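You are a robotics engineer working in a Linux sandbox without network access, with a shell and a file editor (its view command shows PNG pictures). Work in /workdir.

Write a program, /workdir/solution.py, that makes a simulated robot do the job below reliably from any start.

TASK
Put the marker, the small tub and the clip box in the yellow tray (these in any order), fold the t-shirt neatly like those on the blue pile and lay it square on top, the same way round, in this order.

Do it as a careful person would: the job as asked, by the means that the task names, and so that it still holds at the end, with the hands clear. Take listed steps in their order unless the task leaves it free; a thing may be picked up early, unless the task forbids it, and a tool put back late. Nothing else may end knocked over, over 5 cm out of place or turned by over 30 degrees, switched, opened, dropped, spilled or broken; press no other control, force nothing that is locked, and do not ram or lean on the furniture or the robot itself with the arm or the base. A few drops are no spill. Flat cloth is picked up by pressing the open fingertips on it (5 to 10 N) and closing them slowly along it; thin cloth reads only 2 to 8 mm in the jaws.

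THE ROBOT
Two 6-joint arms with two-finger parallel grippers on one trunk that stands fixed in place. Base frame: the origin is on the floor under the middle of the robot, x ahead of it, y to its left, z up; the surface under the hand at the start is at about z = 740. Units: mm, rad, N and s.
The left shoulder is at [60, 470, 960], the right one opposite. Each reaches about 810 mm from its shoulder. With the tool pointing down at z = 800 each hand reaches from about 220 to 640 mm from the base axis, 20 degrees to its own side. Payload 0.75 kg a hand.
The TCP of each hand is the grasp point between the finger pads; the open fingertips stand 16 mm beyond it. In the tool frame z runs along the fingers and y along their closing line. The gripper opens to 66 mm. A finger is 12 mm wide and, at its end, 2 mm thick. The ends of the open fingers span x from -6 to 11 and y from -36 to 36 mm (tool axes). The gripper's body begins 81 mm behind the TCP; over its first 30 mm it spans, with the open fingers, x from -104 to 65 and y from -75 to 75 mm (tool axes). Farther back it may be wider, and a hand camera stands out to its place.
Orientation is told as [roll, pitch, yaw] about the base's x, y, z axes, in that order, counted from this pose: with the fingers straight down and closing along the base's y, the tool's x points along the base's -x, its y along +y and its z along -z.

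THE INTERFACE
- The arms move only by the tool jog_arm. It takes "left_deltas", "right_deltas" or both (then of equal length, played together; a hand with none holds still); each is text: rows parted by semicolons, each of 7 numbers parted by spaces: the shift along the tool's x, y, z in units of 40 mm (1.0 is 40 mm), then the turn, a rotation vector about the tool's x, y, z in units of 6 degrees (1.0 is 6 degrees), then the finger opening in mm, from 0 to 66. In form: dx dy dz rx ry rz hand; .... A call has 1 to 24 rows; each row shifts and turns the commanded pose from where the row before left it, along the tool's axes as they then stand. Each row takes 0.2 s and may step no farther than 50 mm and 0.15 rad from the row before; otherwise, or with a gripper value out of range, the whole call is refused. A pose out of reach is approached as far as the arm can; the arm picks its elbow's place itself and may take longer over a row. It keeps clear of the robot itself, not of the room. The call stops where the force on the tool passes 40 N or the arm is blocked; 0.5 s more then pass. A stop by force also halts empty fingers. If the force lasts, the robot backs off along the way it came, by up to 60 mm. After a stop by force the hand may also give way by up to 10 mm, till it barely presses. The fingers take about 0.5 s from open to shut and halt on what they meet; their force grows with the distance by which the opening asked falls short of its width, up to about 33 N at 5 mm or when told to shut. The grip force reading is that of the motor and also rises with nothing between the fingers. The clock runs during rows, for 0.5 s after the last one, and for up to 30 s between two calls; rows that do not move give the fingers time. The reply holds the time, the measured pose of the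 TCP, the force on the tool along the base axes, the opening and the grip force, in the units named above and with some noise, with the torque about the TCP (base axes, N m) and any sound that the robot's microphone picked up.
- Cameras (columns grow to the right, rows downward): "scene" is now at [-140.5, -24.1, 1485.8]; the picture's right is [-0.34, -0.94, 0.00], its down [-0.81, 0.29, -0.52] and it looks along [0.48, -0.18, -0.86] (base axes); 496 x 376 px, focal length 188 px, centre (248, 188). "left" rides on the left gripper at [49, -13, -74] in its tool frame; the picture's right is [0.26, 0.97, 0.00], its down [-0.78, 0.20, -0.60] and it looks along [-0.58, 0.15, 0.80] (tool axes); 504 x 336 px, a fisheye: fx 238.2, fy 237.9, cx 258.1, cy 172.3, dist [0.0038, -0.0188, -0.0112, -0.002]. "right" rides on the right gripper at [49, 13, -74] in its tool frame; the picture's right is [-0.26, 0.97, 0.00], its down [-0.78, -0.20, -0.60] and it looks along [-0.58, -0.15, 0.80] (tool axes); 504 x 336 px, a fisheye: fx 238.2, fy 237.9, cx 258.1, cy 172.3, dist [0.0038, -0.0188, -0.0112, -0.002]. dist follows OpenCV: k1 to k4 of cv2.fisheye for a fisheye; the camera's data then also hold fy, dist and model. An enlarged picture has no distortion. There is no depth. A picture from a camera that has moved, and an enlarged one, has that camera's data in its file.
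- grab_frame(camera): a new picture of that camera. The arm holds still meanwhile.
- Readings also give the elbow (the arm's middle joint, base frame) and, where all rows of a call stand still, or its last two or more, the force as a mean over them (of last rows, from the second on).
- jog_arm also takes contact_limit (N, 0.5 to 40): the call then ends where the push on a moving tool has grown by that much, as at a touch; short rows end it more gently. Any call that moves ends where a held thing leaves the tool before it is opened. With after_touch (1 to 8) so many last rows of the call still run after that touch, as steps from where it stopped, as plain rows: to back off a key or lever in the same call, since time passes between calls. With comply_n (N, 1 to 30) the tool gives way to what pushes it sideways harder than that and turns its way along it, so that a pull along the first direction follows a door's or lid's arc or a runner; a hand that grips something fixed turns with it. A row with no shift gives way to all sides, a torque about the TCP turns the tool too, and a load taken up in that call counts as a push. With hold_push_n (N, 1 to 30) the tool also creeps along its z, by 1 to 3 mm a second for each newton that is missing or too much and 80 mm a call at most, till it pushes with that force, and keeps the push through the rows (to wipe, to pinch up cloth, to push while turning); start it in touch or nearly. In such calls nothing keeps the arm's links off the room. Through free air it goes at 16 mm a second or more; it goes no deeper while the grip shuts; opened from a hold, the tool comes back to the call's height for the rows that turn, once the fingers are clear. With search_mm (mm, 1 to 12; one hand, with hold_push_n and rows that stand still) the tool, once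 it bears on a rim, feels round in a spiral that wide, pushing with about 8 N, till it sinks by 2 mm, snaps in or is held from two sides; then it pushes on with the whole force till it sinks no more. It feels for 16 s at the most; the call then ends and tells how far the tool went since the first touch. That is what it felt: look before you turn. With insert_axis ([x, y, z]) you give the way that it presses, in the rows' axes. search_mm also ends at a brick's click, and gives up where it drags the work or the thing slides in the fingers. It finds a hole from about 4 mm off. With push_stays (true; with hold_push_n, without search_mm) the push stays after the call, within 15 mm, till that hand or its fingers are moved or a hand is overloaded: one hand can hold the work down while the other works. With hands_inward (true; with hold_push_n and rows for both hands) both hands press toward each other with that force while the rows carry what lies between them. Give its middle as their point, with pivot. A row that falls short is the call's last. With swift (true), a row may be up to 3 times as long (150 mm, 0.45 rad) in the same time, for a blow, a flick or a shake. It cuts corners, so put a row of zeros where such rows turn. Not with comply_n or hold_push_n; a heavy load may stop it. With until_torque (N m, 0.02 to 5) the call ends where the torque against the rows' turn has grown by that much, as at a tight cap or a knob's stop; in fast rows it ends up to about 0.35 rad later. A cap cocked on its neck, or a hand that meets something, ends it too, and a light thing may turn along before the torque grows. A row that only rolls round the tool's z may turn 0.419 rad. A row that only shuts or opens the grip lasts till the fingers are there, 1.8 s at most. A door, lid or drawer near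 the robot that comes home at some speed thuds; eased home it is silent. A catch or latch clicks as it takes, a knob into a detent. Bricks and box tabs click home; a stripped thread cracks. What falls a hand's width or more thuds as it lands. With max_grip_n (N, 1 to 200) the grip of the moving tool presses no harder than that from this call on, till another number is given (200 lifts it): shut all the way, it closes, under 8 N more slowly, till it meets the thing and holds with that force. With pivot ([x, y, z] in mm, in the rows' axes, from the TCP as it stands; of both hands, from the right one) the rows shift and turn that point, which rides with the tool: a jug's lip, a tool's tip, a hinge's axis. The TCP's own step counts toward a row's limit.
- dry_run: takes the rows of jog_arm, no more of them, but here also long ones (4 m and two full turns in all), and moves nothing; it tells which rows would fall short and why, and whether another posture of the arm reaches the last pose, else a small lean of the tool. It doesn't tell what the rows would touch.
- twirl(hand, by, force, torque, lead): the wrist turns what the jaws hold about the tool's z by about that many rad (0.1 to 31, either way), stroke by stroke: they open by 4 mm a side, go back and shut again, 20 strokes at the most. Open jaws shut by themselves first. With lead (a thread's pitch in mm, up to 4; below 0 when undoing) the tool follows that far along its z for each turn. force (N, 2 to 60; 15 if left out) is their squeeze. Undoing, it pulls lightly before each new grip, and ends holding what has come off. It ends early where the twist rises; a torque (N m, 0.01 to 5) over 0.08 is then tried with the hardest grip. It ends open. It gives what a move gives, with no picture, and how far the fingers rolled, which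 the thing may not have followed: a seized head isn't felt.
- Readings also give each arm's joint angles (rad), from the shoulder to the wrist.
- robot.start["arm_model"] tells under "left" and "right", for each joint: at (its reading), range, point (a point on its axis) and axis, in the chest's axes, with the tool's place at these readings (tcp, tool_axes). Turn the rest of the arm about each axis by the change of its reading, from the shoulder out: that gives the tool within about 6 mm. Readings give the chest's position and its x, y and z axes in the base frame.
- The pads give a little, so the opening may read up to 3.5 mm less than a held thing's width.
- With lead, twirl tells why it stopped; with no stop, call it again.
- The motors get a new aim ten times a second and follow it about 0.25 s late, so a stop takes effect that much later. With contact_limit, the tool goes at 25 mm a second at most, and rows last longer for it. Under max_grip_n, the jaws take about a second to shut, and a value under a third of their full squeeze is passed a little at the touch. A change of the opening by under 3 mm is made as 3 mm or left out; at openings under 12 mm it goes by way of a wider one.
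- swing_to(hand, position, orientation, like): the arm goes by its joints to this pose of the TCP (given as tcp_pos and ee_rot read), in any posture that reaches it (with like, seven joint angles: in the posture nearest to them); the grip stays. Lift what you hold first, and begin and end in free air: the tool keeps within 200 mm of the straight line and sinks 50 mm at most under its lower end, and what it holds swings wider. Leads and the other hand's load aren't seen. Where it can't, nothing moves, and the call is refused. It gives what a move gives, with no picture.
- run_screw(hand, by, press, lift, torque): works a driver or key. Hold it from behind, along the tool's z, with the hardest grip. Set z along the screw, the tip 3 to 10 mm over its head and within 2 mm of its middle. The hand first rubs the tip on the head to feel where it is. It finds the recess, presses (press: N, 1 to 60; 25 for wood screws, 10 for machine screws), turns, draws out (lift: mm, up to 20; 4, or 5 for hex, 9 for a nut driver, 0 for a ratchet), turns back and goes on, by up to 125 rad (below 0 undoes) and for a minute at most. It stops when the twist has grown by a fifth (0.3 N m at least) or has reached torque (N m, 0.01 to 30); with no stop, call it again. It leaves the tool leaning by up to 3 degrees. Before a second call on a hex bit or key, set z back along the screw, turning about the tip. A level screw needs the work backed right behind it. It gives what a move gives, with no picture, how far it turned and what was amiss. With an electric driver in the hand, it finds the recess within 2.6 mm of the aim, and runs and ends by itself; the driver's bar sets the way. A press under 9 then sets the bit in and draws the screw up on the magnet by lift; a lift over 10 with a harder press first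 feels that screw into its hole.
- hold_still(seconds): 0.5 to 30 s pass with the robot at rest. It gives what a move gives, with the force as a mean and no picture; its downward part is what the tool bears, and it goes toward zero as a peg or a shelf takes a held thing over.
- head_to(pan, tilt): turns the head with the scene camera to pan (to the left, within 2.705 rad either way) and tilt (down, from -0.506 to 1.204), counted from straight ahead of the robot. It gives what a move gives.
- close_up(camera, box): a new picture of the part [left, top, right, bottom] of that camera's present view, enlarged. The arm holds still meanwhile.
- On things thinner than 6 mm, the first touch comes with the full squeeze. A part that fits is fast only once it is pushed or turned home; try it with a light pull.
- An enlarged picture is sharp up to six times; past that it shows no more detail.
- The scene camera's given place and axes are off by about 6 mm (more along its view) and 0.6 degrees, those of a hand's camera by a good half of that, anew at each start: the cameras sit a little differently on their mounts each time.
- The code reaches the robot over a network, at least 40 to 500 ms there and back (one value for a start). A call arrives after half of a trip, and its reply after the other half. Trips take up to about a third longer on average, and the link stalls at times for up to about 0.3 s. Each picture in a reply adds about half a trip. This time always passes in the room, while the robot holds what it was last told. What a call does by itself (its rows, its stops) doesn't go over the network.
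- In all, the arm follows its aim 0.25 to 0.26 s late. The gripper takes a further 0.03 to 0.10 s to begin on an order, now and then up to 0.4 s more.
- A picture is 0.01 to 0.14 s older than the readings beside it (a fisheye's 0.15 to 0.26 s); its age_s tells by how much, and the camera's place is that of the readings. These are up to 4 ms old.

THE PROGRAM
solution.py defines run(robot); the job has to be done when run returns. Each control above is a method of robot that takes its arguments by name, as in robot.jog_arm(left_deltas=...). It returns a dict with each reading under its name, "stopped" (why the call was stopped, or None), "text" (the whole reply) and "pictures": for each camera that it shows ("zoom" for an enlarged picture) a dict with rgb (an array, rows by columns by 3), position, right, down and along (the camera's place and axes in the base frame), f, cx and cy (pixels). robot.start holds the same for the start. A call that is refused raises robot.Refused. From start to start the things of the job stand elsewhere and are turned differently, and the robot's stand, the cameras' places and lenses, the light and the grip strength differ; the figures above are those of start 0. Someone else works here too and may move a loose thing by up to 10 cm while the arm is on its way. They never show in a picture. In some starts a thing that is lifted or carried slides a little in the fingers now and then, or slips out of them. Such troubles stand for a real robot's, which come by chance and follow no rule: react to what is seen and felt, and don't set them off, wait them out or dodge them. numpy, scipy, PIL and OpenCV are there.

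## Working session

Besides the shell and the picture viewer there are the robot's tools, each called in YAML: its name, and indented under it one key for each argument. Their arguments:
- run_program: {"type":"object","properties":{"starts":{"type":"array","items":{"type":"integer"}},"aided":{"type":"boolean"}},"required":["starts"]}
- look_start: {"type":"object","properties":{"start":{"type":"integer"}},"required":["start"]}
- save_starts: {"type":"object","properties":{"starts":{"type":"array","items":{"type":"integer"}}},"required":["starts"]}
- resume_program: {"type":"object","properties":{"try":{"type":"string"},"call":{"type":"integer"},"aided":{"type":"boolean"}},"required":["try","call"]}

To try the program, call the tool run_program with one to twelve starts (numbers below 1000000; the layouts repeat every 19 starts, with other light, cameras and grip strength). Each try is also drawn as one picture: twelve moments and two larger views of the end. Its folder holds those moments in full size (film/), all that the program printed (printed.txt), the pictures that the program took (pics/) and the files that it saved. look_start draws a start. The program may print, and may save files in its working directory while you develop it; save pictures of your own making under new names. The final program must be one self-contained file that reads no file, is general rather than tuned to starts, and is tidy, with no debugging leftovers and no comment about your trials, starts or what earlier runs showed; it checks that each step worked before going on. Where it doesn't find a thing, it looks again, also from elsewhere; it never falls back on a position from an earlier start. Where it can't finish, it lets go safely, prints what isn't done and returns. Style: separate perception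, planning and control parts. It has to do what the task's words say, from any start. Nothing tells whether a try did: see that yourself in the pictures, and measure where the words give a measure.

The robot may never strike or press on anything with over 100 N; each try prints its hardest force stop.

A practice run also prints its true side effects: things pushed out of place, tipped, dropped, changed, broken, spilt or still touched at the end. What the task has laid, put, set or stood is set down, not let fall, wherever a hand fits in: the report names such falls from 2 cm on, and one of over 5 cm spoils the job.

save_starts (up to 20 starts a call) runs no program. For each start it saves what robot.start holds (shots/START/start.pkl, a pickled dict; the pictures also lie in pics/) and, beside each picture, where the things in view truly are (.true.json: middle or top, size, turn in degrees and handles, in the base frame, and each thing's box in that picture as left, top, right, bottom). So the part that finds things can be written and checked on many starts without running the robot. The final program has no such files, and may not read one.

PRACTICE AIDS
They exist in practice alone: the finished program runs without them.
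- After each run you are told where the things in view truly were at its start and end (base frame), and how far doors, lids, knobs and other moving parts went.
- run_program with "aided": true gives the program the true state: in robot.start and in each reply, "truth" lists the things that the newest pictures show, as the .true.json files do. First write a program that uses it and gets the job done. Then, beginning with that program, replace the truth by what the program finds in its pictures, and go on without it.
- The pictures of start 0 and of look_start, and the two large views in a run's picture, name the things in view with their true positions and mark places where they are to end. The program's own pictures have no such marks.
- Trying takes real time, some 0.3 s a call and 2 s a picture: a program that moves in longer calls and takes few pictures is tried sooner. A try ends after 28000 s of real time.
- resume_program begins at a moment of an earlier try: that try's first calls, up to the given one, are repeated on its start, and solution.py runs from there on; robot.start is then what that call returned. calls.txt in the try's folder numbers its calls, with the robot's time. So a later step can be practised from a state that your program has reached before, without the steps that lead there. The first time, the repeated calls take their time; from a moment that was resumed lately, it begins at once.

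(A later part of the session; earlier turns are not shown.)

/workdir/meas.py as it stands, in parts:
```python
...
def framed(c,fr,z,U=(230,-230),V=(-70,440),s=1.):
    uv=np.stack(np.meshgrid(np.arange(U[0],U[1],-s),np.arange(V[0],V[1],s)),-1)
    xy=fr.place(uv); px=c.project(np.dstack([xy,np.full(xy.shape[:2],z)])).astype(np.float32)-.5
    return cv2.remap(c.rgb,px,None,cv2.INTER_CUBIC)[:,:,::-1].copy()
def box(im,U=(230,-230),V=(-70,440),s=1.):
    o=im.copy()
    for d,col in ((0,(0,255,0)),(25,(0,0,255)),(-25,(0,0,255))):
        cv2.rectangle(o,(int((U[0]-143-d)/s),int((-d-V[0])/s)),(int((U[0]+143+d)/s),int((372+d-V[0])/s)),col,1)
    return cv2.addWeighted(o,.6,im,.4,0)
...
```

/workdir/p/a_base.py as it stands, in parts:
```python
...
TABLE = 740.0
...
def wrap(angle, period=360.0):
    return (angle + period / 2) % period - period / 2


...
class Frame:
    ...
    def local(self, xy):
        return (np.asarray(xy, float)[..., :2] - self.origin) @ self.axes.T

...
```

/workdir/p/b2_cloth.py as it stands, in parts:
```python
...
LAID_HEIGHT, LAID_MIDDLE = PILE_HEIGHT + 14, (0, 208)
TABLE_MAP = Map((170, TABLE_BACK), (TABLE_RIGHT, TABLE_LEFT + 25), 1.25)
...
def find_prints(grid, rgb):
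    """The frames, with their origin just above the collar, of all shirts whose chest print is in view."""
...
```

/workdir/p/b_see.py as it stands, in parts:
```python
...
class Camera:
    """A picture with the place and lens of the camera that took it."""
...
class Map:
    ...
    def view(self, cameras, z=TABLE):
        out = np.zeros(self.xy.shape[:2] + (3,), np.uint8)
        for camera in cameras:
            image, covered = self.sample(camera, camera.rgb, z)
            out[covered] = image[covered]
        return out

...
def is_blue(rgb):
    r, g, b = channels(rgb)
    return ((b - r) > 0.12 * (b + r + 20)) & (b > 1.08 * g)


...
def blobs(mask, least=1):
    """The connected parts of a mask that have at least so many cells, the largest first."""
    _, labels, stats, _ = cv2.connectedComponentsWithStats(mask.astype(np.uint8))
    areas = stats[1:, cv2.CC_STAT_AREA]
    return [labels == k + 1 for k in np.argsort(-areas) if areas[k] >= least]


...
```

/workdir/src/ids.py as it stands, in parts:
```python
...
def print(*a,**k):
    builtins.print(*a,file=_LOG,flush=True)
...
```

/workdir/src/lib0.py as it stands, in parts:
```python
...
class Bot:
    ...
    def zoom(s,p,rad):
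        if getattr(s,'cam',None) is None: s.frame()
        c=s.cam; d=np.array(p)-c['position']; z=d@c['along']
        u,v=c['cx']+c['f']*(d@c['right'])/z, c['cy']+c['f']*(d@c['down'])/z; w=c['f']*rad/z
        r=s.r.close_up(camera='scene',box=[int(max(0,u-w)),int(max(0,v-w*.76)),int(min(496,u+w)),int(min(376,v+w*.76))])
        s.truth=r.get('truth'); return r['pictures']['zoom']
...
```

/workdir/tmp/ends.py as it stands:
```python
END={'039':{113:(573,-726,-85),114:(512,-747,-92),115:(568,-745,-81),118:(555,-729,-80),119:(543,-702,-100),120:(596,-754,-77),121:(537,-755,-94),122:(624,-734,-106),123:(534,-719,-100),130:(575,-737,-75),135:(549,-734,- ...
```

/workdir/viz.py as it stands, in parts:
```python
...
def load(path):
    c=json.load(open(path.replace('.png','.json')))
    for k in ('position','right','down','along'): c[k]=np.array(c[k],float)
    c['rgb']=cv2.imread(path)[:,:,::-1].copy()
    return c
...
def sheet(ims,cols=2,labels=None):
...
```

run_program:
  starts: [143,144,145,146,147,148,149,150,151,152,153,154]

```text
start 143: the program ran to its end; ended at 357 s after 291 calls; force stops 0; side effects: none; picture: runs/043_start143/film.png
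truly, at the start (base frame, mm): marker middle [663.0, 112.0, 750.0], turned -53.0 degrees; yellow tray top [344.0, 156.0, 744.0], turned -89.0 degrees; small tub middle [493.0, 211.0, 763.0], turned -82.0 degrees; clip box middle [498.0, 63.0, 754.0], turned -114.0 degrees; work t-shirt middle [543.0, -171.0, 757.0], its own corners (two of the hem, then the upper outer ends) [[769.0, -450.0, 742.0], [291.0, -436.0, 742.0], [457.0, 14.0, 743.0], [637.0, -1.0, 741.0]], the middle of its top edge [566.0, -48.0, 776.0], 49% lying open; yellow tray middle [344.0, 156.0, 755.0], turned -89.0 degrees
truly, at the end (base frame, mm): marker middle [377.0, 162.0, 754.0], turned -91.0 degrees; yellow tray top [339.0, 157.0, 744.0], turned -88.0 degrees; small tub middle [305.0, 212.0, 767.0], turned -97.0 degrees; clip box middle [319.0, 109.0, 758.0], turned -88.0 degrees; work t-shirt middle [582.0, -729.0, 788.0], its own corners (two of the hem, then the upper outer ends) [[707.0, -714.0, 785.0], [672.0, -790.0, 785.0], [667.0, -709.0, 780.0], [636.0, -797.0, 789.0]], the middle of its top edge [774.0, -787.0, 781.0], 32% lying open; yellow tray middle [339.0, 157.0, 755.0], turned -88.0 degrees; folded blue t-shirt middle [604.0, -730.0, 769.0], turned -108.0 degrees; folded blue t-shirt middle [620.0, -720.0, 749.0], turned -111.0 degrees

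start 144: the program ran to its end; ended at 375 s after 313 calls; force stops 0; side effects: none; picture: runs/043_start144/film.png
truly, at the start (base frame, mm): marker middle [648.0, 130.0, 750.0], turned -104.0 degrees; yellow tray top [355.0, 179.0, 744.0], turned -95.0 degrees; small tub middle [510.0, 251.0, 763.0], turned -66.0 degrees; clip box middle [512.0, 145.0, 754.0], turned -102.0 degrees; work t-shirt middle [543.0, -171.0, 757.0], its own corners (two of the hem, then the upper outer ends) [[769.0, -450.0, 742.0], [291.0, -436.0, 742.0], [457.0, 14.0, 743.0], [637.0, -1.0, 741.0]], the middle of its top edge [566.0, -48.0, 776.0], 49% lying open; yellow tray middle [355.0, 179.0, 755.0], turned -95.0 degrees
truly, at the end (base frame, mm): marker middle [384.0, 182.0, 754.0], turned -94.0 degrees; yellow tray top [346.0, 181.0, 744.0], turned -96.0 degrees; small tub middle [325.0, 236.0, 767.0], turned -81.0 degrees; clip box middle [315.0, 139.0, 758.0], turned -95.0 degrees; work t-shirt middle [596.0, -710.0, 788.0], its own corners (two of the hem, then the upper outer ends) [[735.0, -654.0, 785.0], [687.0, -754.0, 785.0], [680.0, -676.0, 780.0], [654.0, -762.0, 791.0]], the middle of its top edge [791.0, -740.0, 781.0], 32% lying open; yellow tray middle [346.0, 181.0, 755.0], turned -96.0 degrees; folded blue t-shirt middle [619.0, -713.0, 769.0], turned -99.0 degrees; folded blue t-shirt middle [636.0, -711.0, 749.0], turned -101.0 degrees

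start 145: the program ran to its end; ended at 385 s after 292 calls; force stops 0; side effects: none; picture: runs/043_start145/film.png
truly, at the start (base frame, mm): marker middle [582.0, 180.0, 750.0], turned -80.0 degrees; yellow tray top [341.0, 148.0, 744.0], turned -90.0 degrees; small tub middle [494.0, 215.0, 763.0], turned -68.0 degrees; clip box middle [510.0, 116.0, 754.0], turned -120.0 degrees; work t-shirt middle [543.0, -171.0, 757.0], its own corners (two of the hem, then the upper outer ends) [[769.0, -449.0, 742.0], [292.0, -436.0, 742.0], [457.0, 14.0, 743.0], [637.0, 0.0, 741.0]], the middle of its top edge [566.0, -48.0, 776.0], 49% lying open; yellow tray middle [341.0, 148.0, 755.0], turned -90.0 degrees
truly, at the end (base frame, mm): marker middle [377.0, 149.0, 754.0], turned -90.0 degrees; yellow tray top [337.0, 151.0, 744.0], turned -90.0 degrees; small tub middle [309.0, 202.0, 767.0], turned -83.0 degrees; clip box middle [315.0, 106.0, 758.0], turned -90.0 degrees; work t-shirt middle [612.0, -739.0, 788.0], its own corners (two of the hem, then the upper outer ends) [[726.0, -673.0, 785.0], [715.0, -757.0, 786.0], [677.0, -689.0, 780.0], [689.0, -781.0, 789.0]], the middle of its top edge [810.0, -718.0, 781.0], 32% lying open; yellow tray middle [337.0, 151.0, 755.0], turned -90.0 degrees; folded blue t-shirt middle [633.0, -726.0, 769.0], turned -85.0 degrees

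start 146: the program ran to its end; ended at 421 s after 294 calls; force stops 0; side effects: none; picture: runs/043_start146/film.png
truly, at the start (base frame, mm): marker middle [650.0, 169.0, 750.0], turned -111.0 degrees; yellow tray top [356.0, 181.0, 744.0], turned -93.0 degrees; small tub middle [513.0, 242.0, 763.0], turned -96.0 degrees; clip box middle [493.0, 75.0, 754.0], turned -129.0 degrees; work t-shirt middle [543.0, -171.0, 757.0], its own corners (two of the hem, then the upper outer ends) [[769.0, -450.0, 742.0], [291.0, -436.0, 742.0], [457.0, 14.0, 743.0], [637.0, -1.0, 741.0]], the middle of its top edge [566.0, -48.0, 776.0], 49% lying open; yellow tray middle [356.0, 181.0, 755.0], turned -93.0 degrees
truly, at the end (base frame, mm): marker middle [387.0, 181.0, 754.0], turned -90.0 degrees; yellow tray top [351.0, 181.0, 744.0], turned -93.0 degrees; small tub middle [330.0, 231.0, 767.0], turned -109.0 degrees; clip box middle [327.0, 132.0, 758.0], turned -92.0 degrees; work t-shirt middle [469.0, -745.0, 789.0], its own corners (two of the hem, then the upper outer ends) [[560.0, -661.0, 785.0], [559.0, -763.0, 791.0], [519.0, -688.0, 780.0], [565.0, -765.0, 793.0]], the middle of its top edge [660.0, -711.0, 781.0], 31% lying open; folded blue t-shirt middle [498.0, -737.0, 769.0], turned -77.0 degrees; yellow tray middle [351.0, 181.0, 755.0], turned -93.0 degrees; folded blue t-shirt middle [510.0, -729.0, 749.0], turned -79.0 degrees

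start 147: the program ran to its end; ended at 384 s after 324 calls; force stops 0; side effects: none; picture: runs/043_start147/film.png
truly, at the start (base frame, mm): marker middle [619.0, 189.0, 750.0], turned -68.0 degrees; yellow tray top [376.0, 238.0, 744.0], turned -91.0 degrees; small tub middle [513.0, 254.0, 763.0], turned -90.0 degrees; clip box middle [504.0, 74.0, 754.0], turned -117.0 degrees; work t-shirt middle [543.0, -171.0, 757.0], its own corners (two of the hem, then the upper outer ends) [[769.0, -450.0, 742.0], [291.0, -436.0, 742.0], [457.0, 14.0, 743.0], [637.0, -1.0, 741.0]], the middle of its top edge [566.0, -48.0, 776.0], 49% lying open; yellow tray middle [376.0, 238.0, 755.0], turned -91.0 degrees
truly, at the end (base frame, mm): marker middle [414.0, 239.0, 754.0], turned -91.0 degrees; yellow tray top [373.0, 238.0, 744.0], turned -91.0 degrees; small tub middle [350.0, 287.0, 767.0], turned -94.0 degrees; clip box middle [352.0, 192.0, 758.0], turned -90.0 degrees; work t-shirt middle [619.0, -710.0, 788.0], its own corners (two of the hem, then the upper outer ends) [[744.0, -679.0, 783.0], [736.0, -779.0, 781.0], [683.0, -682.0, 780.0], [675.0, -763.0, 786.0]], the middle of its top edge [811.0, -730.0, 781.0], 32% lying open; yellow tray middle [373.0, 238.0, 755.0], turned -91.0 degrees; folded blue t-shirt middle [640.0, -701.0, 769.0], turned -98.0 degrees; folded blue t-shirt middle [661.0, -696.0, 749.0], turned -99.0 degrees

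start 148: the program ran to its end; ended at 431 s after 290 calls; force stops 0; side effects: none; picture: runs/043_start148/film.png
truly, at the start (base frame, mm): marker middle [667.0, 120.0, 750.0], turned -59.0 degrees; yellow tray top [363.0, 238.0, 744.0], turned -92.0 degrees; small tub middle [506.0, 234.0, 763.0], turned -64.0 degrees; clip box middle [488.0, 55.0, 754.0], turned -92.0 degrees; work t-shirt middle [543.0, -171.0, 757.0], its own corners (two of the hem, then the upper outer ends) [[769.0, -450.0, 742.0], [291.0, -436.0, 742.0], [457.0, 14.0, 743.0], [637.0, -1.0, 741.0]], the middle of its top edge [566.0, -48.0, 776.0], 49% lying open; yellow tray middle [363.0, 238.0, 755.0], turned -92.0 degrees
truly, at the end (base frame, mm): marker middle [393.0, 240.0, 754.0], turned -95.0 degrees; yellow tray top [356.0, 238.0, 744.0], turned -92.0 degrees; small tub middle [324.0, 265.0, 767.0], turned -67.0 degrees; clip box middle [328.0, 198.0, 758.0], turned -91.0 degrees; work t-shirt middle [566.0, -740.0, 789.0], its own corners (two of the hem, then the upper outer ends) [[702.0, -698.0, 784.0], [661.0, -789.0, 785.0], [647.0, -711.0, 780.0], [620.0, -792.0, 792.0]], the middle of its top edge [758.0, -770.0, 781.0], 32% lying open; yellow tray middle [356.0, 238.0, 755.0], turned -92.0 degrees; folded blue t-shirt middle [585.0, -739.0, 769.0], turned -102.0 degrees; folded blue t-shirt middle [600.0, -736.0, 749.0], turned -105.0 degrees

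start 149: the program ran to its end; ended at 394 s after 306 calls; force stops 0; side effects: none; picture: runs/043_start149/film.png
truly, at the start (base frame, mm): marker middle [680.0, 152.0, 750.0], turned -58.0 degrees; yellow tray top [363.0, 206.0, 744.0], turned -96.0 degrees; small tub middle [499.0, 218.0, 763.0], turned -67.0 degrees; clip box middle [495.0, 97.0, 754.0], turned -104.0 degrees; work t-shirt middle [543.0, -171.0, 757.0], its own corners (two of the hem, then the upper outer ends) [[769.0, -450.0, 742.0], [291.0, -436.0, 742.0], [457.0, 14.0, 743.0], [637.0, -1.0, 741.0]], the middle of its top edge [566.0, -48.0, 776.0], 49% lying open; yellow tray middle [363.0, 206.0, 755.0], turned -96.0 degrees
truly, at the end (base frame, mm): marker middle [406.0, 201.0, 754.0], turned -98.0 degrees; yellow tray top [366.0, 202.0, 744.0], turned -96.0 degrees; small tub middle [344.0, 258.0, 767.0], turned -71.0 degrees; clip box middle [336.0, 160.0, 758.0], turned -95.0 degrees; work t-shirt middle [555.0, -742.0, 788.0], its own corners (two of the hem, then the upper outer ends) [[640.0, -682.0, 789.0], [667.0, -746.0, 784.0], [634.0, -685.0, 780.0], [614.0, -774.0, 790.0]], the middle of its top edge [742.0, -675.0, 781.0], 32% lying open; yellow tray middle [366.0, 202.0, 755.0], turned -96.0 degrees; folded blue t-shirt middle [574.0, -733.0, 769.0], turned -76.0 degrees; folded blue t-shirt middle [587.0, -726.0, 749.0], turned -79.0 degrees

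start 150: the program ran to its end; ended at 397 s after 283 calls; force stops 0; side effects: none; picture: runs/043_start150/film.png
truly, at the start (base frame, mm): marker middle [600.0, 191.0, 750.0], turned -98.0 degrees; yellow tray top [360.0, 189.0, 744.0], turned -93.0 degrees; small tub middle [500.0, 204.0, 763.0], turned -85.0 degrees; clip box middle [504.0, 103.0, 754.0], turned -138.0 degrees; work t-shirt middle [543.0, -171.0, 757.0], its own corners (two of the hem, then the upper outer ends) [[769.0, -450.0, 742.0], [291.0, -436.0, 742.0], [457.0, 14.0, 743.0], [637.0, -1.0, 741.0]], the middle of its top edge [566.0, -48.0, 776.0], 49% lying open; yellow tray middle [360.0, 189.0, 755.0], turned -93.0 degrees
truly, at the end (base frame, mm): marker middle [398.0, 189.0, 754.0], turned -94.0 degrees; yellow tray top [358.0, 189.0, 744.0], turned -94.0 degrees; small tub middle [336.0, 244.0, 767.0], turned -93.0 degrees; clip box middle [336.0, 144.0, 758.0], turned -93.0 degrees; work t-shirt middle [479.0, -713.0, 788.0], its own corners (two of the hem, then the upper outer ends) [[592.0, -660.0, 784.0], [597.0, -750.0, 783.0], [535.0, -668.0, 780.0], [559.0, -755.0, 788.0]], the middle of its top edge [673.0, -687.0, 781.0], 31% lying open; folded blue t-shirt middle [498.0, -706.0, 769.0], turned -83.0 degrees; folded blue t-shirt middle [512.0, -697.0, 749.0], turned -86.0 degrees; yellow tray middle [358.0, 189.0, 755.0], turned -94.0 degrees

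start 151: the program ran to its end; ended at 388 s after 305 calls; force stops 0; side effects: none; picture: runs/043_start151/film.png
truly, at the start (base frame, mm): marker middle [638.0, 176.0, 750.0], turned -93.0 degrees; yellow tray top [364.0, 160.0, 744.0], turned -82.0 degrees; small tub middle [515.0, 228.0, 763.0], turned -81.0 degrees; clip box middle [498.0, 129.0, 754.0], turned -105.0 degrees; work t-shirt middle [543.0, -171.0, 757.0], its own corners (two of the hem, then the upper outer ends) [[769.0, -450.0, 742.0], [291.0, -436.0, 742.0], [457.0, 14.0, 743.0], [637.0, -1.0, 741.0]], the middle of its top edge [566.0, -48.0, 776.0], 49% lying open; yellow tray middle [364.0, 160.0, 755.0], turned -82.0 degrees
truly, at the end (base frame, mm): marker middle [398.0, 166.0, 754.0], turned -84.0 degrees; yellow tray top [363.0, 158.0, 744.0], turned -83.0 degrees; small tub middle [327.0, 207.0, 767.0], turned -98.0 degrees; clip box middle [346.0, 109.0, 758.0], turned -83.0 degrees; work t-shirt middle [564.0, -730.0, 789.0], its own corners (two of the hem, then the upper outer ends) [[685.0, -644.0, 787.0], [657.0, -732.0, 788.0], [636.0, -678.0, 780.0], [635.0, -768.0, 794.0]], the middle of its top edge [760.0, -697.0, 778.0], 31% lying open; yellow tray middle [363.0, 158.0, 755.0], turned -83.0 degrees; folded blue t-shirt middle [574.0, -724.0, 769.0], turned -85.0 degrees; folded blue t-shirt middle [589.0, -716.0, 749.0], turned -88.0 degrees

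start 152: the program ran to its end; ended at 433 s after 298 calls; force stops 0; side effects: none; picture: runs/043_start152/film.png
truly, at the start (base frame, mm): marker middle [644.0, 165.0, 750.0], turned -50.0 degrees; yellow tray top [347.0, 167.0, 744.0], turned -89.0 degrees; small tub middle [491.0, 227.0, 763.0], turned -79.0 degrees; clip box middle [515.0, 84.0, 754.0], turned -105.0 degrees; work t-shirt middle [543.0, -171.0, 757.0], its own corners (two of the hem, then the upper outer ends) [[769.0, -450.0, 742.0], [291.0, -436.0, 742.0], [457.0, 14.0, 743.0], [637.0, -1.0, 741.0]], the middle of its top edge [566.0, -48.0, 776.0], 49% lying open; yellow tray middle [347.0, 167.0, 755.0], turned -89.0 degrees
truly, at the end (base frame, mm): marker middle [381.0, 169.0, 754.0], turned -90.0 degrees; yellow tray top [339.0, 168.0, 744.0], turned -90.0 degrees; small tub middle [310.0, 223.0, 767.0], turned -93.0 degrees; clip box middle [315.0, 125.0, 758.0], turned -88.0 degrees; work t-shirt middle [481.0, -753.0, 790.0], its own corners (two of the hem, then the upper outer ends) [[580.0, -723.0, 789.0], [542.0, -738.0, 787.0], [566.0, -710.0, 780.0], [546.0, -796.0, 789.0]], the middle of its top edge [657.0, -767.0, 781.0], 31% lying open; folded blue t-shirt middle [512.0, -748.0, 769.0], turned -91.0 degrees; yellow tray middle [339.0, 168.0, 755.0], turned -90.0 degrees; folded blue t-shirt middle [528.0, -750.0, 749.0], turned -94.0 degrees

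start 153: the program ran to its end; ended at 362 s after 288 calls; force stops 0; side effects: none; picture: runs/043_start153/film.png
truly, at the start (base frame, mm): marker middle [595.0, 174.0, 750.0], turned -111.0 degrees; yellow tray top [355.0, 155.0, 744.0], turned -85.0 degrees; small tub middle [504.0, 221.0, 763.0], turned -73.0 degrees; clip box middle [508.0, 70.0, 754.0], turned -90.0 degrees; work t-shirt middle [543.0, -171.0, 757.0], its own corners (two of the hem, then the upper outer ends) [[769.0, -450.0, 742.0], [291.0, -436.0, 742.0], [457.0, 14.0, 743.0], [637.0, -1.0, 741.0]], the middle of its top edge [566.0, -48.0, 776.0], 49% lying open; yellow tray middle [355.0, 155.0, 755.0], turned -85.0 degrees
truly, at the end (base frame, mm): marker middle [398.0, 161.0, 754.0], turned -85.0 degrees; yellow tray top [354.0, 157.0, 744.0], turned -85.0 degrees; small tub middle [321.0, 210.0, 767.0], turned -87.0 degrees; clip box middle [335.0, 111.0, 758.0], turned -85.0 degrees; work t-shirt middle [571.0, -742.0, 788.0], its own corners (two of the hem, then the upper outer ends) [[686.0, -662.0, 784.0], [705.0, -781.0, 780.0], [639.0, -706.0, 780.0], [652.0, -776.0, 786.0]], the middle of its top edge [757.0, -699.0, 781.0], 32% lying open; yellow tray middle [354.0, 157.0, 755.0], turned -85.0 degrees; folded blue t-shirt middle [578.0, -737.0, 769.0], turned -82.0 degrees; folded blue t-shirt middle [592.0, -724.0, 749.0], turned -84.0 degrees

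start 154: the program ran to its end; ended at 399 s after 289 calls; force stops 0; side effects: none; picture: runs/043_start154/film.png
truly, at the start (base frame, mm): marker middle [660.0, 170.0, 750.0], turned -77.0 degrees; yellow tray top [356.0, 161.0, 744.0], turned -94.0 degrees; small tub middle [513.0, 242.0, 763.0], turned -73.0 degrees; clip box middle [518.0, 136.0, 754.0], turned -93.0 degrees; work t-shirt middle [543.0, -171.0, 757.0], its own corners (two of the hem, then the upper outer ends) [[769.0, -450.0, 742.0], [291.0, -436.0, 742.0], [457.0, 14.0, 743.0], [637.0, -1.0, 741.0]], the middle of its top edge [566.0, -48.0, 776.0], 49% lying open; yellow tray middle [356.0, 161.0, 755.0], turned -94.0 degrees
truly, at the end (base frame, mm): marker middle [396.0, 148.0, 754.0], turned -97.0 degrees; yellow tray top [356.0, 158.0, 744.0], turned -95.0 degrees; small tub middle [330.0, 217.0, 767.0], turned -90.0 degrees; clip box middle [328.0, 114.0, 758.0], turned -93.0 degrees; work t-shirt middle [543.0, -730.0, 789.0], its own corners (two of the hem, then the upper outer ends) [[642.0, -674.0, 785.0], [656.0, -762.0, 788.0], [612.0, -689.0, 780.0], [618.0, -764.0, 786.0]], the middle of its top edge [685.0, -749.0, 784.0], 30% lying open; yellow tray middle [356.0, 158.0, 755.0], turned -95.0 degrees; folded blue t-shirt middle [564.0, -726.0, 769.0], turned -89.0 degrees; folded blue t-shirt middle [580.0, -721.0, 749.0], turned -91.0 degrees
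```

```bash
cd /workdir; for d in runs/043_*; do echo $d $(cat $d/printed.txt); done; ls runs/043_start154 runs/043_start154/pics runs/043_start154/film; cat meas.py viz.py tmp/fin.py tmp/endv.py; cat runs/043_start154/calls.txt | cut -c1-120 | tail -120
```

```text
runs/043_start143
runs/043_start144
runs/043_start145
runs/043_start146
runs/043_start147
runs/043_start148
runs/043_start149
runs/043_start150
runs/043_start151
runs/043_start152
runs/043_start153
runs/043_start154
runs/043_start154:
calls.txt
film
film.png
pics
printed.txt
solution.py

runs/043_start154/film:
00_0s.png
01_18s.png
02_49s.png
03_65s.png
04_87s.png
05_111s.png
06_139s.png
07_177s.png
08_226s.png
09_266s.png
10_329s.png
11_399s.png

runs/043_start154/pics:
000_left.json
000_left.png
000_right.json
000_right.png
000_scene.json
000_scene.png
005_scene.json
005_scene.png
006_zoom.json
006_zoom.png
007_zoom.json
007_zoom.png
008_zoom.json
008_zoom.png
009_zoom.json
009_zoom.png
012_left.json
012_left.png
013_right.json
013_right.png
017_left.json
017_left.png
018_right.json
018_right.png
022_left.json
022_left.png
023_right.json
023_right.png
026_left.json
026_left.png
027_right.json
027_right.png
031_left.json
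031_left.png
032_right.json
032_right.png
035_left.json
035_left.png
036_right.json
036_right.png
040_left.json
040_left.png
041_right.json
041_right.png
044_zoom.json
044_zoom.png
048_left.json
048_left.png
057_zoom.json
057_zoom.png
067_zoom.json
067_zoom.png
072_left.json
072_left.png
079_zoom.json
079_zoom.png
088_zoom.json
088_zoom.png
093_left.json
093_left.png
099_zoom.json
099_zoom.png
109_zoom.json
109_zoom.png
112_zoom.json
112_zoom.png
113_zoom.json
113_zoom.png
114_zoom.json
114_zoom.png
115_zoom.json
115_zoom.png
116_zoom.json
116_zoom.png
118_zoom.json
118_zoom.png
122_left.json
122_left.png
133_zoom.json
133_zoom.png
134_zoom.json
134_zoom.png
135_zoom.json
135_zoom.png
136_zoom.json
136_zoom.png
154_zoom.json
154_zoom.png
155_zoom.json
155_zoom.png
158_zoom.json
158_zoom.png
159_zoom.json
159_zoom.png
182_zoom.json
182_zoom.png
183_zoom.json
183_zoom.png
185_zoom.json
185_zoom.png
197_zoom.json
197_zoom.png
198_zoom.json
198_zoom.png
199_zoom.json
199_zoom.png
215_zoom.json
215_zoom.png
271_zoom.json
271_zoom.png
272_zoom.json
272_zoom.png
281_zoom.json
281_zoom.png
291_zoom.json
291_zoom.png
299_zoom.json
299_zoom.png
307_zoom.json
307_zoom.png
308_zoom.json
308_zoom.png
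309_zoom.json
309_zoom.png
310_zoom.json
310_zoom.png
311_zoom.json
311_zoom.png
315_left.json
315_left.png
327_zoom.json
327_zoom.png
328_zoom.json
328_zoom.png
329_zoom.json
329_zoom.png
import sys,glob,pickle,cv2,re,numpy as np
from viz import sheet
g={'__name__':'builtins'}
for f in 'a_base b_see b1_things b2_cloth'.split(): exec(open(f'p/{f}.py').read(),g)
globals().update(g)
def cam(f):
    d=pickle.load(open(f,'rb')); c=object.__new__(Camera); c.__dict__.update(d['cam']); return c,d['truth']
def framed(c,fr,z,U=(230,-230),V=(-70,440),s=1.):
    uv=np.stack(np.meshgrid(np.arange(U[0],U[1],-s),np.arange(V[0],V[1],s)),-1)
    xy=fr.place(uv); px=c.project(np.dstack([xy,np.full(xy.shape[:2],z)])).astype(np.float32)-.5
    return cv2.remap(c.rgb,px,None,cv2.INTER_CUBIC)[:,:,::-1].copy()
def box(im,U=(230,-230),V=(-70,440),s=1.):
    o=im.copy()
    for d,col in ((0,(0,255,0)),(25,(0,0,255)),(-25,(0,0,255))):
        cv2.rectangle(o,(int((U[0]-143-d)/s),int((-d-V[0])/s)),(int((U[0]+143+d)/s),int((372+d-V[0])/s)),col,1)
    return cv2.addWeighted(o,.6,im,.4,0)
from viz import load
def zooms(d):
    cal=pickle.load(open(glob.glob(d+'/m01_cal.pkl')[0],'rb'))
    ts=[float(l.split()[1]) for l in open(d+'/calls.txt') if 'close_up' in l]
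    fs=sorted(glob.glob(d+'/pics/*zoom.png'))
    assert len(ts)==len(fs),(len(ts),len(fs))
    return [(t,(lambda f=f:Camera(load(f)).remounted(cal[0]))) for t,f in zip(ts,fs)]
import cv2, numpy as np, json, glob, os
def load(path):
    c=json.load(open(path.replace('.png','.json')))
    for k in ('position','right','down','along'): c[k]=np.array(c[k],float)
    c['rgb']=cv2.imread(path)[:,:,::-1].copy()
    return c
def project(c,P):
    d=np.asarray(P,float)-c['position']
    x,y,z=d@c['right'],d@c['down'],d@c['along']
    if c.get('model')=='fisheye':
        r=np.hypot(x,y)+1e-9; th=np.arctan2(r,z); k=c['dist']
        td=th*(1+k[0]*th**2+k[1]*th**4+k[2]*th**6+k[3]*th**8)
        u=c['cx']+c['f']*td*x/r; v=c['cy']+c['fy']*td*y/r
        bad=th>1.25
    else:
        bad=z<=1; z=np.where(bad,1,z)
        u=c['cx']+c['f']*x/z; v=c['cy']+c['f']*y/z
    return np.where(bad,-99,u),np.where(bad,-99,v)
def top(cams,z=740,X=(100,1050),Y=(-1100,600),s=1.25,grid=True):
    xs=np.arange(X[1],X[0],-s); ys=np.arange(Y[1],Y[0],-s)
    gx,gy=np.meshgrid(xs,ys,indexing='ij')
    P=np.stack([gx,gy,np.full_like(gx,z)],-1)
    out=np.zeros(gx.shape+(3,),np.uint8)
    for c in cams:
        u,v=project(c,P); h,w=c['rgb'].shape[:2]
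        im=cv2.remap(c['rgb'],(u-.5).astype(np.float32),(v-.5).astype(np.float32),cv2.INTER_CUBIC)
        ok=(u>1)&(v>1)&(u<w-1)&(v<h-1)
        out[ok]=im[ok]
    out=out[:,:,::-1].copy()
    if grid:
        o=out.copy()
        for x in range(-1000,1200,100):
            if X[0]<=x<=X[1]:
                r=int((X[1]-x)/s); cv2.line(o,(0,r),(o.shape[1],r),(0,0,255),1); cv2.putText(out,str(x),(0,r-2),0,.4,(0,0,255),1)
        for y in range(-1200,1200,100):
            if Y[0]<=y<=Y[1]:
                r=int((Y[1]-y)/s); cv2.line(o,(r,0),(r,o.shape[0]),(0,0,255),1); cv2.putText(out,str(y),(r+2,12),0,.4,(0,0,255),1)
        out=cv2.addWeighted(o,.25,out,.75,0)
    return out
def sheet(ims,cols=2,labels=None):
    h=max(i.shape[0] for i in ims); w=max(i.shape[1] for i in ims)
    rows=(len(ims)+cols-1)//cols
    out=np.zeros((rows*h,cols*w,3),np.uint8)
    for k,i in enumerate(ims):
        i=i.copy()
        if labels: cv2.putText(i,str(labels[k]),(5,i.shape[0]-8),0,.6,(0,255,255),2)
        out[k//cols*h:k//cols*h+i.shape[0],k%cols*w:k%cols*w+i.shape[1]]=i
    return out
import sys; sys.path.insert(0,'.')
from meas import *
# fin.py RUN [starts]
run=sys.argv[1]
ds=sorted(glob.glob(f'runs/{run}*'),key=lambda d:int(re.findall(r'start(\d+)',d)[0]))
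if len(sys.argv)>2: ds=[d for d in ds if re.findall(r'start(\d+)',d)[0] in sys.argv[2].split(',')]
ims=[];lab=[]
for d in ds:
    s=re.findall(r'start(\d+)',d)[0]
    f=glob.glob(d+'/m*_final.pkl')
    if not f: continue
    c,T=cam(f[-1]); P=[t for t in T if t['name'].startswith('folded')]
    t=[t for t in T if t['name']=='work t-shirt'][0]
    if P:
        p=max(P,key=lambda t:t['centre'][2])
        if p['centre'][2]<760: print('only bottom')
    else:
        last=[x for x in sorted(glob.glob(d+'/m*_pile.pkl')) if x<f[-1]][-1]
        p=max([t for t in cam(last)[1] if t['name'].startswith('folded')],key=lambda t:t['centre'][2])
    fr=Frame(p['centre'][:2],p['yaw']+90); fr=Frame(fr.place((0,-186)),fr.angle)
    print(s,'top',t['top_z']-779,'corners',fr.local(t['corners']).round().tolist(),'own',fr.local(t['own_corners']).round().tolist())
    ims.append(box(framed(c,fr,792))); lab.append(s)
print(t)
cv2.imwrite('tmp/b.png',sheet(ims,4,lab))
import sys; sys.path.insert(0,'.')
from meas import *
exec(open('tmp/ends.py').read())
run=sys.argv[1]
ds=sorted(glob.glob(f'runs/{run}*'),key=lambda d:int(re.findall(r'start(\d+)',d)[0]))
ims=[];lab=[]
for d in ds:
    s=re.findall(r'start(\d+)',d)[0]
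    f=sorted(glob.glob(d+'/m*_pile.pkl'))[-1]
    c,T=cam(f)
    t=[t for t in T if t['name']=='work t-shirt'][0]
    p=END[run][int(s)]
    fr=Frame(p[:2],p[2]+90); fr=Frame(fr.place((0,-186)),fr.angle)
    print(s,'top',t['top_z']-779,'corners',fr.local(t['corners']).round().tolist(),'z',[q[2]-779 for q in t['corners']],'centre',fr.local(t['centre']).round(), {k:v for k,v in t.items() if k not in('name','centre','corners','top_z','own_corners','box','neck')})
    ims.append(box(framed(c,fr,795))); lab.append(s)
cv2.imwrite('tmp/b.png',sheet(ims,4,lab))
170 233.7 s jog_arm
171 234.8 s jog_arm
172 235.7 s jog_arm
173 236.8 s jog_arm
174 238.4 s jog_arm
175 239.8 s jog_arm
176 242.1 s jog_arm
177 243.8 s jog_arm
178 244.7 s swing_to
179 245.7 s swing_to
180 251.6 s jog_arm
181 253.4 s jog_arm
182 254.7 s jog_arm
183 255.0 s close_up
184 258.7 s jog_arm
185 260.0 s jog_arm
186 263.6 s jog_arm
187 265.5 s jog_arm
188 267.9 s jog_arm
189 269.8 s jog_arm
190 270.9 s jog_arm
191 272.7 s jog_arm
192 275.4 s jog_arm
193 276.7 s jog_arm
194 278.0 s jog_arm
195 279.1 s jog_arm
196 280.7 s jog_arm
197 281.7 s jog_arm
198 283.0 s jog_arm
199 283.9 s swing_to
200 284.8 s jog_arm
201 286.1 s jog_arm
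202 287.3 s jog_arm
203 288.8 s jog_arm
204 289.7 s jog_arm
205 291.1 s jog_arm
206 292.0 s swing_to
207 293.3 s jog_arm
208 294.7 s jog_arm
209 295.6 s jog_arm
210 296.5 s jog_arm
211 297.6 s jog_arm
212 299.1 s jog_arm
213 300.1 s jog_arm
214 301.4 s jog_arm
215 302.3 s swing_to
216 303.4 s jog_arm
217 304.8 s jog_arm
218 305.8 s jog_arm
219 306.7 s jog_arm
220 307.8 s jog_arm
221 309.3 s jog_arm
222 310.2 s jog_arm
223 311.5 s jog_arm
224 312.5 s swing_to
225 313.6 s jog_arm
226 314.9 s jog_arm
227 315.9 s jog_arm
228 316.8 s jog_arm
229 317.9 s jog_arm
230 319.5 s jog_arm
231 320.4 s jog_arm
232 321.8 s jog_arm
233 322.7 s swing_to
234 324.3 s jog_arm
235 324.6 s close_up
236 325.0 s close_up
237 327.2 s jog_arm
238 328.6 s jog_arm
239 329.8 s jog_arm
240 330.7 s jog_arm
241 333.1 s jog_arm
242 334.9 s jog_arm
243 336.8 s jog_arm
244 337.0 s close_up
245 339.2 s jog_arm
246 340.5 s jog_arm
247 341.4 s jog_arm
248 342.6 s jog_arm
249 343.5 s jog_arm
250 347.1 s jog_arm
251 348.8 s jog_arm
252 350.9 s jog_arm
253 351.1 s close_up
254 353.7 s jog_arm
255 355.1 s jog_arm
256 356.0 s jog_arm
257 357.1 s jog_arm
258 360.8 s jog_arm
259 362.5 s jog_arm
260 364.3 s jog_arm
261 364.5 s close_up
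262 366.8 s jog_arm
263 368.2 s jog_arm
264 369.3 s jog_arm
265 372.8 s jog_arm
266 374.6 s jog_arm
267 376.5 s jog_arm
268 376.7 s close_up
269 377.2 s close_up
270 377.6 s close_up
271 378.1 s close_up
272 378.6 s close_up
273 380.5 s jog_arm
274 381.6 s jog_arm
275 382.8 s jog_arm
276 383.0 s grab_frame
277 384.0 s jog_arm
278 384.9 s jog_arm
279 385.9 s jog_arm
280 387.0 s jog_arm
281 388.2 s jog_arm
282 392.1 s jog_arm
283 393.1 s jog_arm
284 394.4 s jog_arm
285 395.9 s jog_arm
286 397.5 s jog_arm
287 397.7 s close_up
288 398.1 s close_up
289 398.5 s close_up
```

View /workdir/runs/043_start154/film.png

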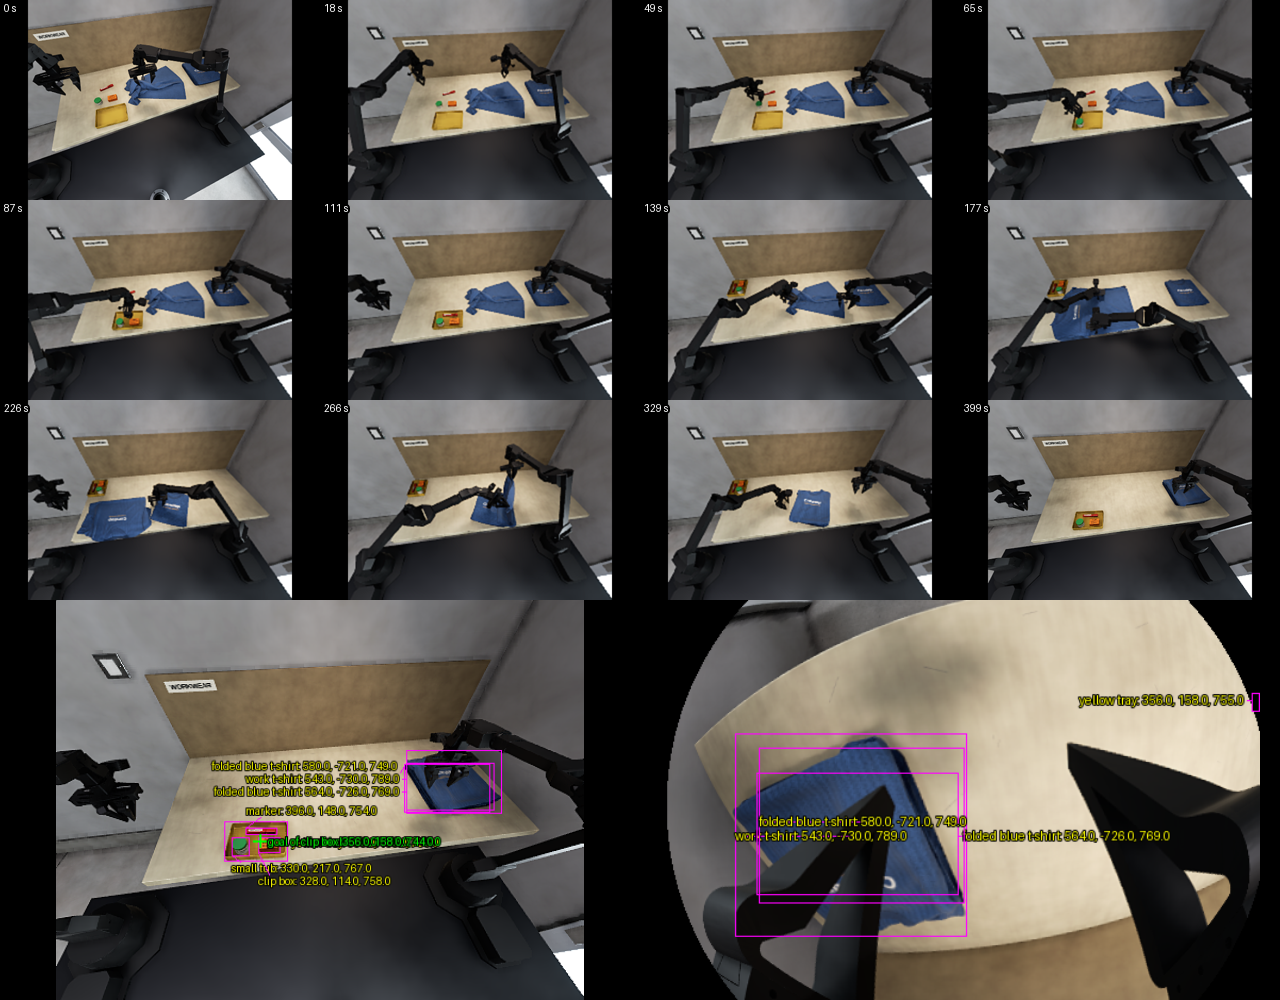

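```bash
cd /workdir && cat > tmp/cl.py <<'EOF'
import sys; sys.path.insert(0,'.')
from meas import *
# cl.py RUN [starts] : clean runs; shirt after patting in the frame of the pile as seen before laying
run=sys.argv[1]
ds=sorted(glob.glob(f'runs/{run}*'),key=lambda d:int(re.findall(r'start(\d+)',d)[0]))
if len(sys.argv)>2 and sys.argv[2]: ds=[d for d in ds if re.findall(r'start(\d+)',d)[0] in sys.argv[2].split(',')]
def num(f): return int(f.split('/')[-1][:3])
def looks(d):
    fs=sorted(glob.glob(d+'/pics/*zoom.png')); n=[num(f) for f in fs]
    gaps=[(b-a,k) for k,(a,b) in enumerate(zip(n,n[1:])) if b-a>45 and a>180]
    k=gaps[-1][1]
    return fs,k   # k: hanging look, k+1: after patting, k-3: pile, k-2,k-1: folded
if __name__=='__main__':
    ims=[];lab=[];raw=[]
    for d in ds:
        s=re.findall(r'start(\d+)',d)[0]
        try: fs,k=looks(d)
        except IndexError: print(s,'no laying'); continue
        c0,c1=Camera(load(fs[k-3])),Camera(load(fs[k+1]))
        ps=[f for f in find_prints(TABLE_MAP,TABLE_MAP.view([c0],TABLE+34)) if abs(wrap(f.angle))<60]
        fr=ps[0]
        im=framed(c1,fr,792)
        m=is_blue(im[:,:,::-1]); m=ndimage.binary_fill_holes(blobs(m)[0])
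        U=230-np.arange(460); V=-70+np.arange(510)
        rows=[np.flatnonzero(m[v+70]) for v in range(40,341,20)]
        L=[U[r[0]] for r in rows]; R=[U[r[-1]] for r in rows]
        cols=[np.flatnonzero(m[:,230-u]) for u in range(120,-121,-30)]
        laid=find_prints(TABLE_MAP,TABLE_MAP.view([c1],TABLE+LAID_HEIGHT))
        print(s,'left',min(L),max(L),'right',max(R),min(R),'far',[int(V[c[0]]) for c in cols],'near',[int(V[c[-1]]) for c in cols],'print',[(fr.local(l.origin).round().tolist(),round(l.angle-fr.angle,1)) for l in laid])
        ims.append(box(im)); lab.append(s)
    cv2.imwrite('tmp/b.png',sheet(ims,4 if len(ims)>4 else 2,lab))
EOF
python3 tmp/cl.py 043
```

```text
143 left 135 145 right -141 -151 far [8, 16, 18, 18, 21, 20, 14, 20, 29] near [376, 374, 377, 380, 381, 382, 383, 383, 374] print [([-12.0, -23.0], np.float64(-3.3))]
144 left 143 151 right -138 -147 far [30, 18, 16, 21, 25, 24, 16, 23, 34] near [376, 374, 377, 379, 381, 383, 383, 383, 380] print [([-2.0, -19.0], np.float64(-1.2))]
145 left 138 147 right -140 -148 far [33, 25, 23, 23, 26, 22, 16, 23, 27] near [374, 373, 375, 377, 378, 379, 381, 380, 371] print [([-7.0, -23.0], np.float64(-2.6))]
146 left 133 150 right -144 -155 far [26, 31, 31, 24, 41, 33, 21, 7, 25] near [384, 384, 380, 382, 384, 385, 384, 383, 389] print [([-14.0, -23.0], np.float64(-3.8))]
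147 left 140 151 right -150 -157 far [31, 19, 16, 22, 24, 21, 11, 21, 29] near [376, 378, 376, 379, 380, 380, 381, 382, 374] print [([-4.0, -17.0], np.float64(-1.1))]
148 left 139 148 right -149 -157 far [33, 23, 15, 20, 23, 20, 13, 17, 25] near [370, 374, 378, 380, 382, 384, 385, 385, 374] print [([4.0, -24.0], np.float64(2.8))]
149 left 130 146 right -144 -150 far [25, 36, 32, 36, 29, 21, 11, 23, 31] near [384, 384, 374, 377, 379, 380, 381, 380, 369] print [([9.0, -28.0], np.float64(1.0))]
150 left 137 148 right -143 -156 far [18, 17, 15, 18, 23, 23, 16, 19, 31] near [375, 375, 378, 380, 382, 384, 384, 384, 374] print [([-18.0, -20.0], np.float64(-5.4))]
151 left 133 142 right -144 -151 far [14, 13, 20, 15, 14, 12, 7, 11, 19] near [370, 374, 378, 380, 381, 383, 384, 384, 373] print [([6.0, -29.0], np.float64(1.9))]
152 left 124 141 right -140 -151 far [24, 19, 28, 33, 40, 29, 14, 12, 19] near [379, 379, 392, 404, 409, 411, 401, 386, 372] print [([-1.0, -30.0], np.float64(2.0))]
153 left 144 152 right -153 -155 far [19, 19, 13, 14, 13, 9, 2, 14, 19] near [373, 377, 380, 382, 385, 385, 386, 385, 375] print [([3.0, -25.0], np.float64(-0.0))]
154 left 67 148 right -147 -151 far [45, 42, 42, 48, 43, 27, 8, 11, 17] near [383, 388, 377, 380, 382, 382, 384, 383, 373] print [([-4.0, -25.0], np.float64(-0.9))]
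```

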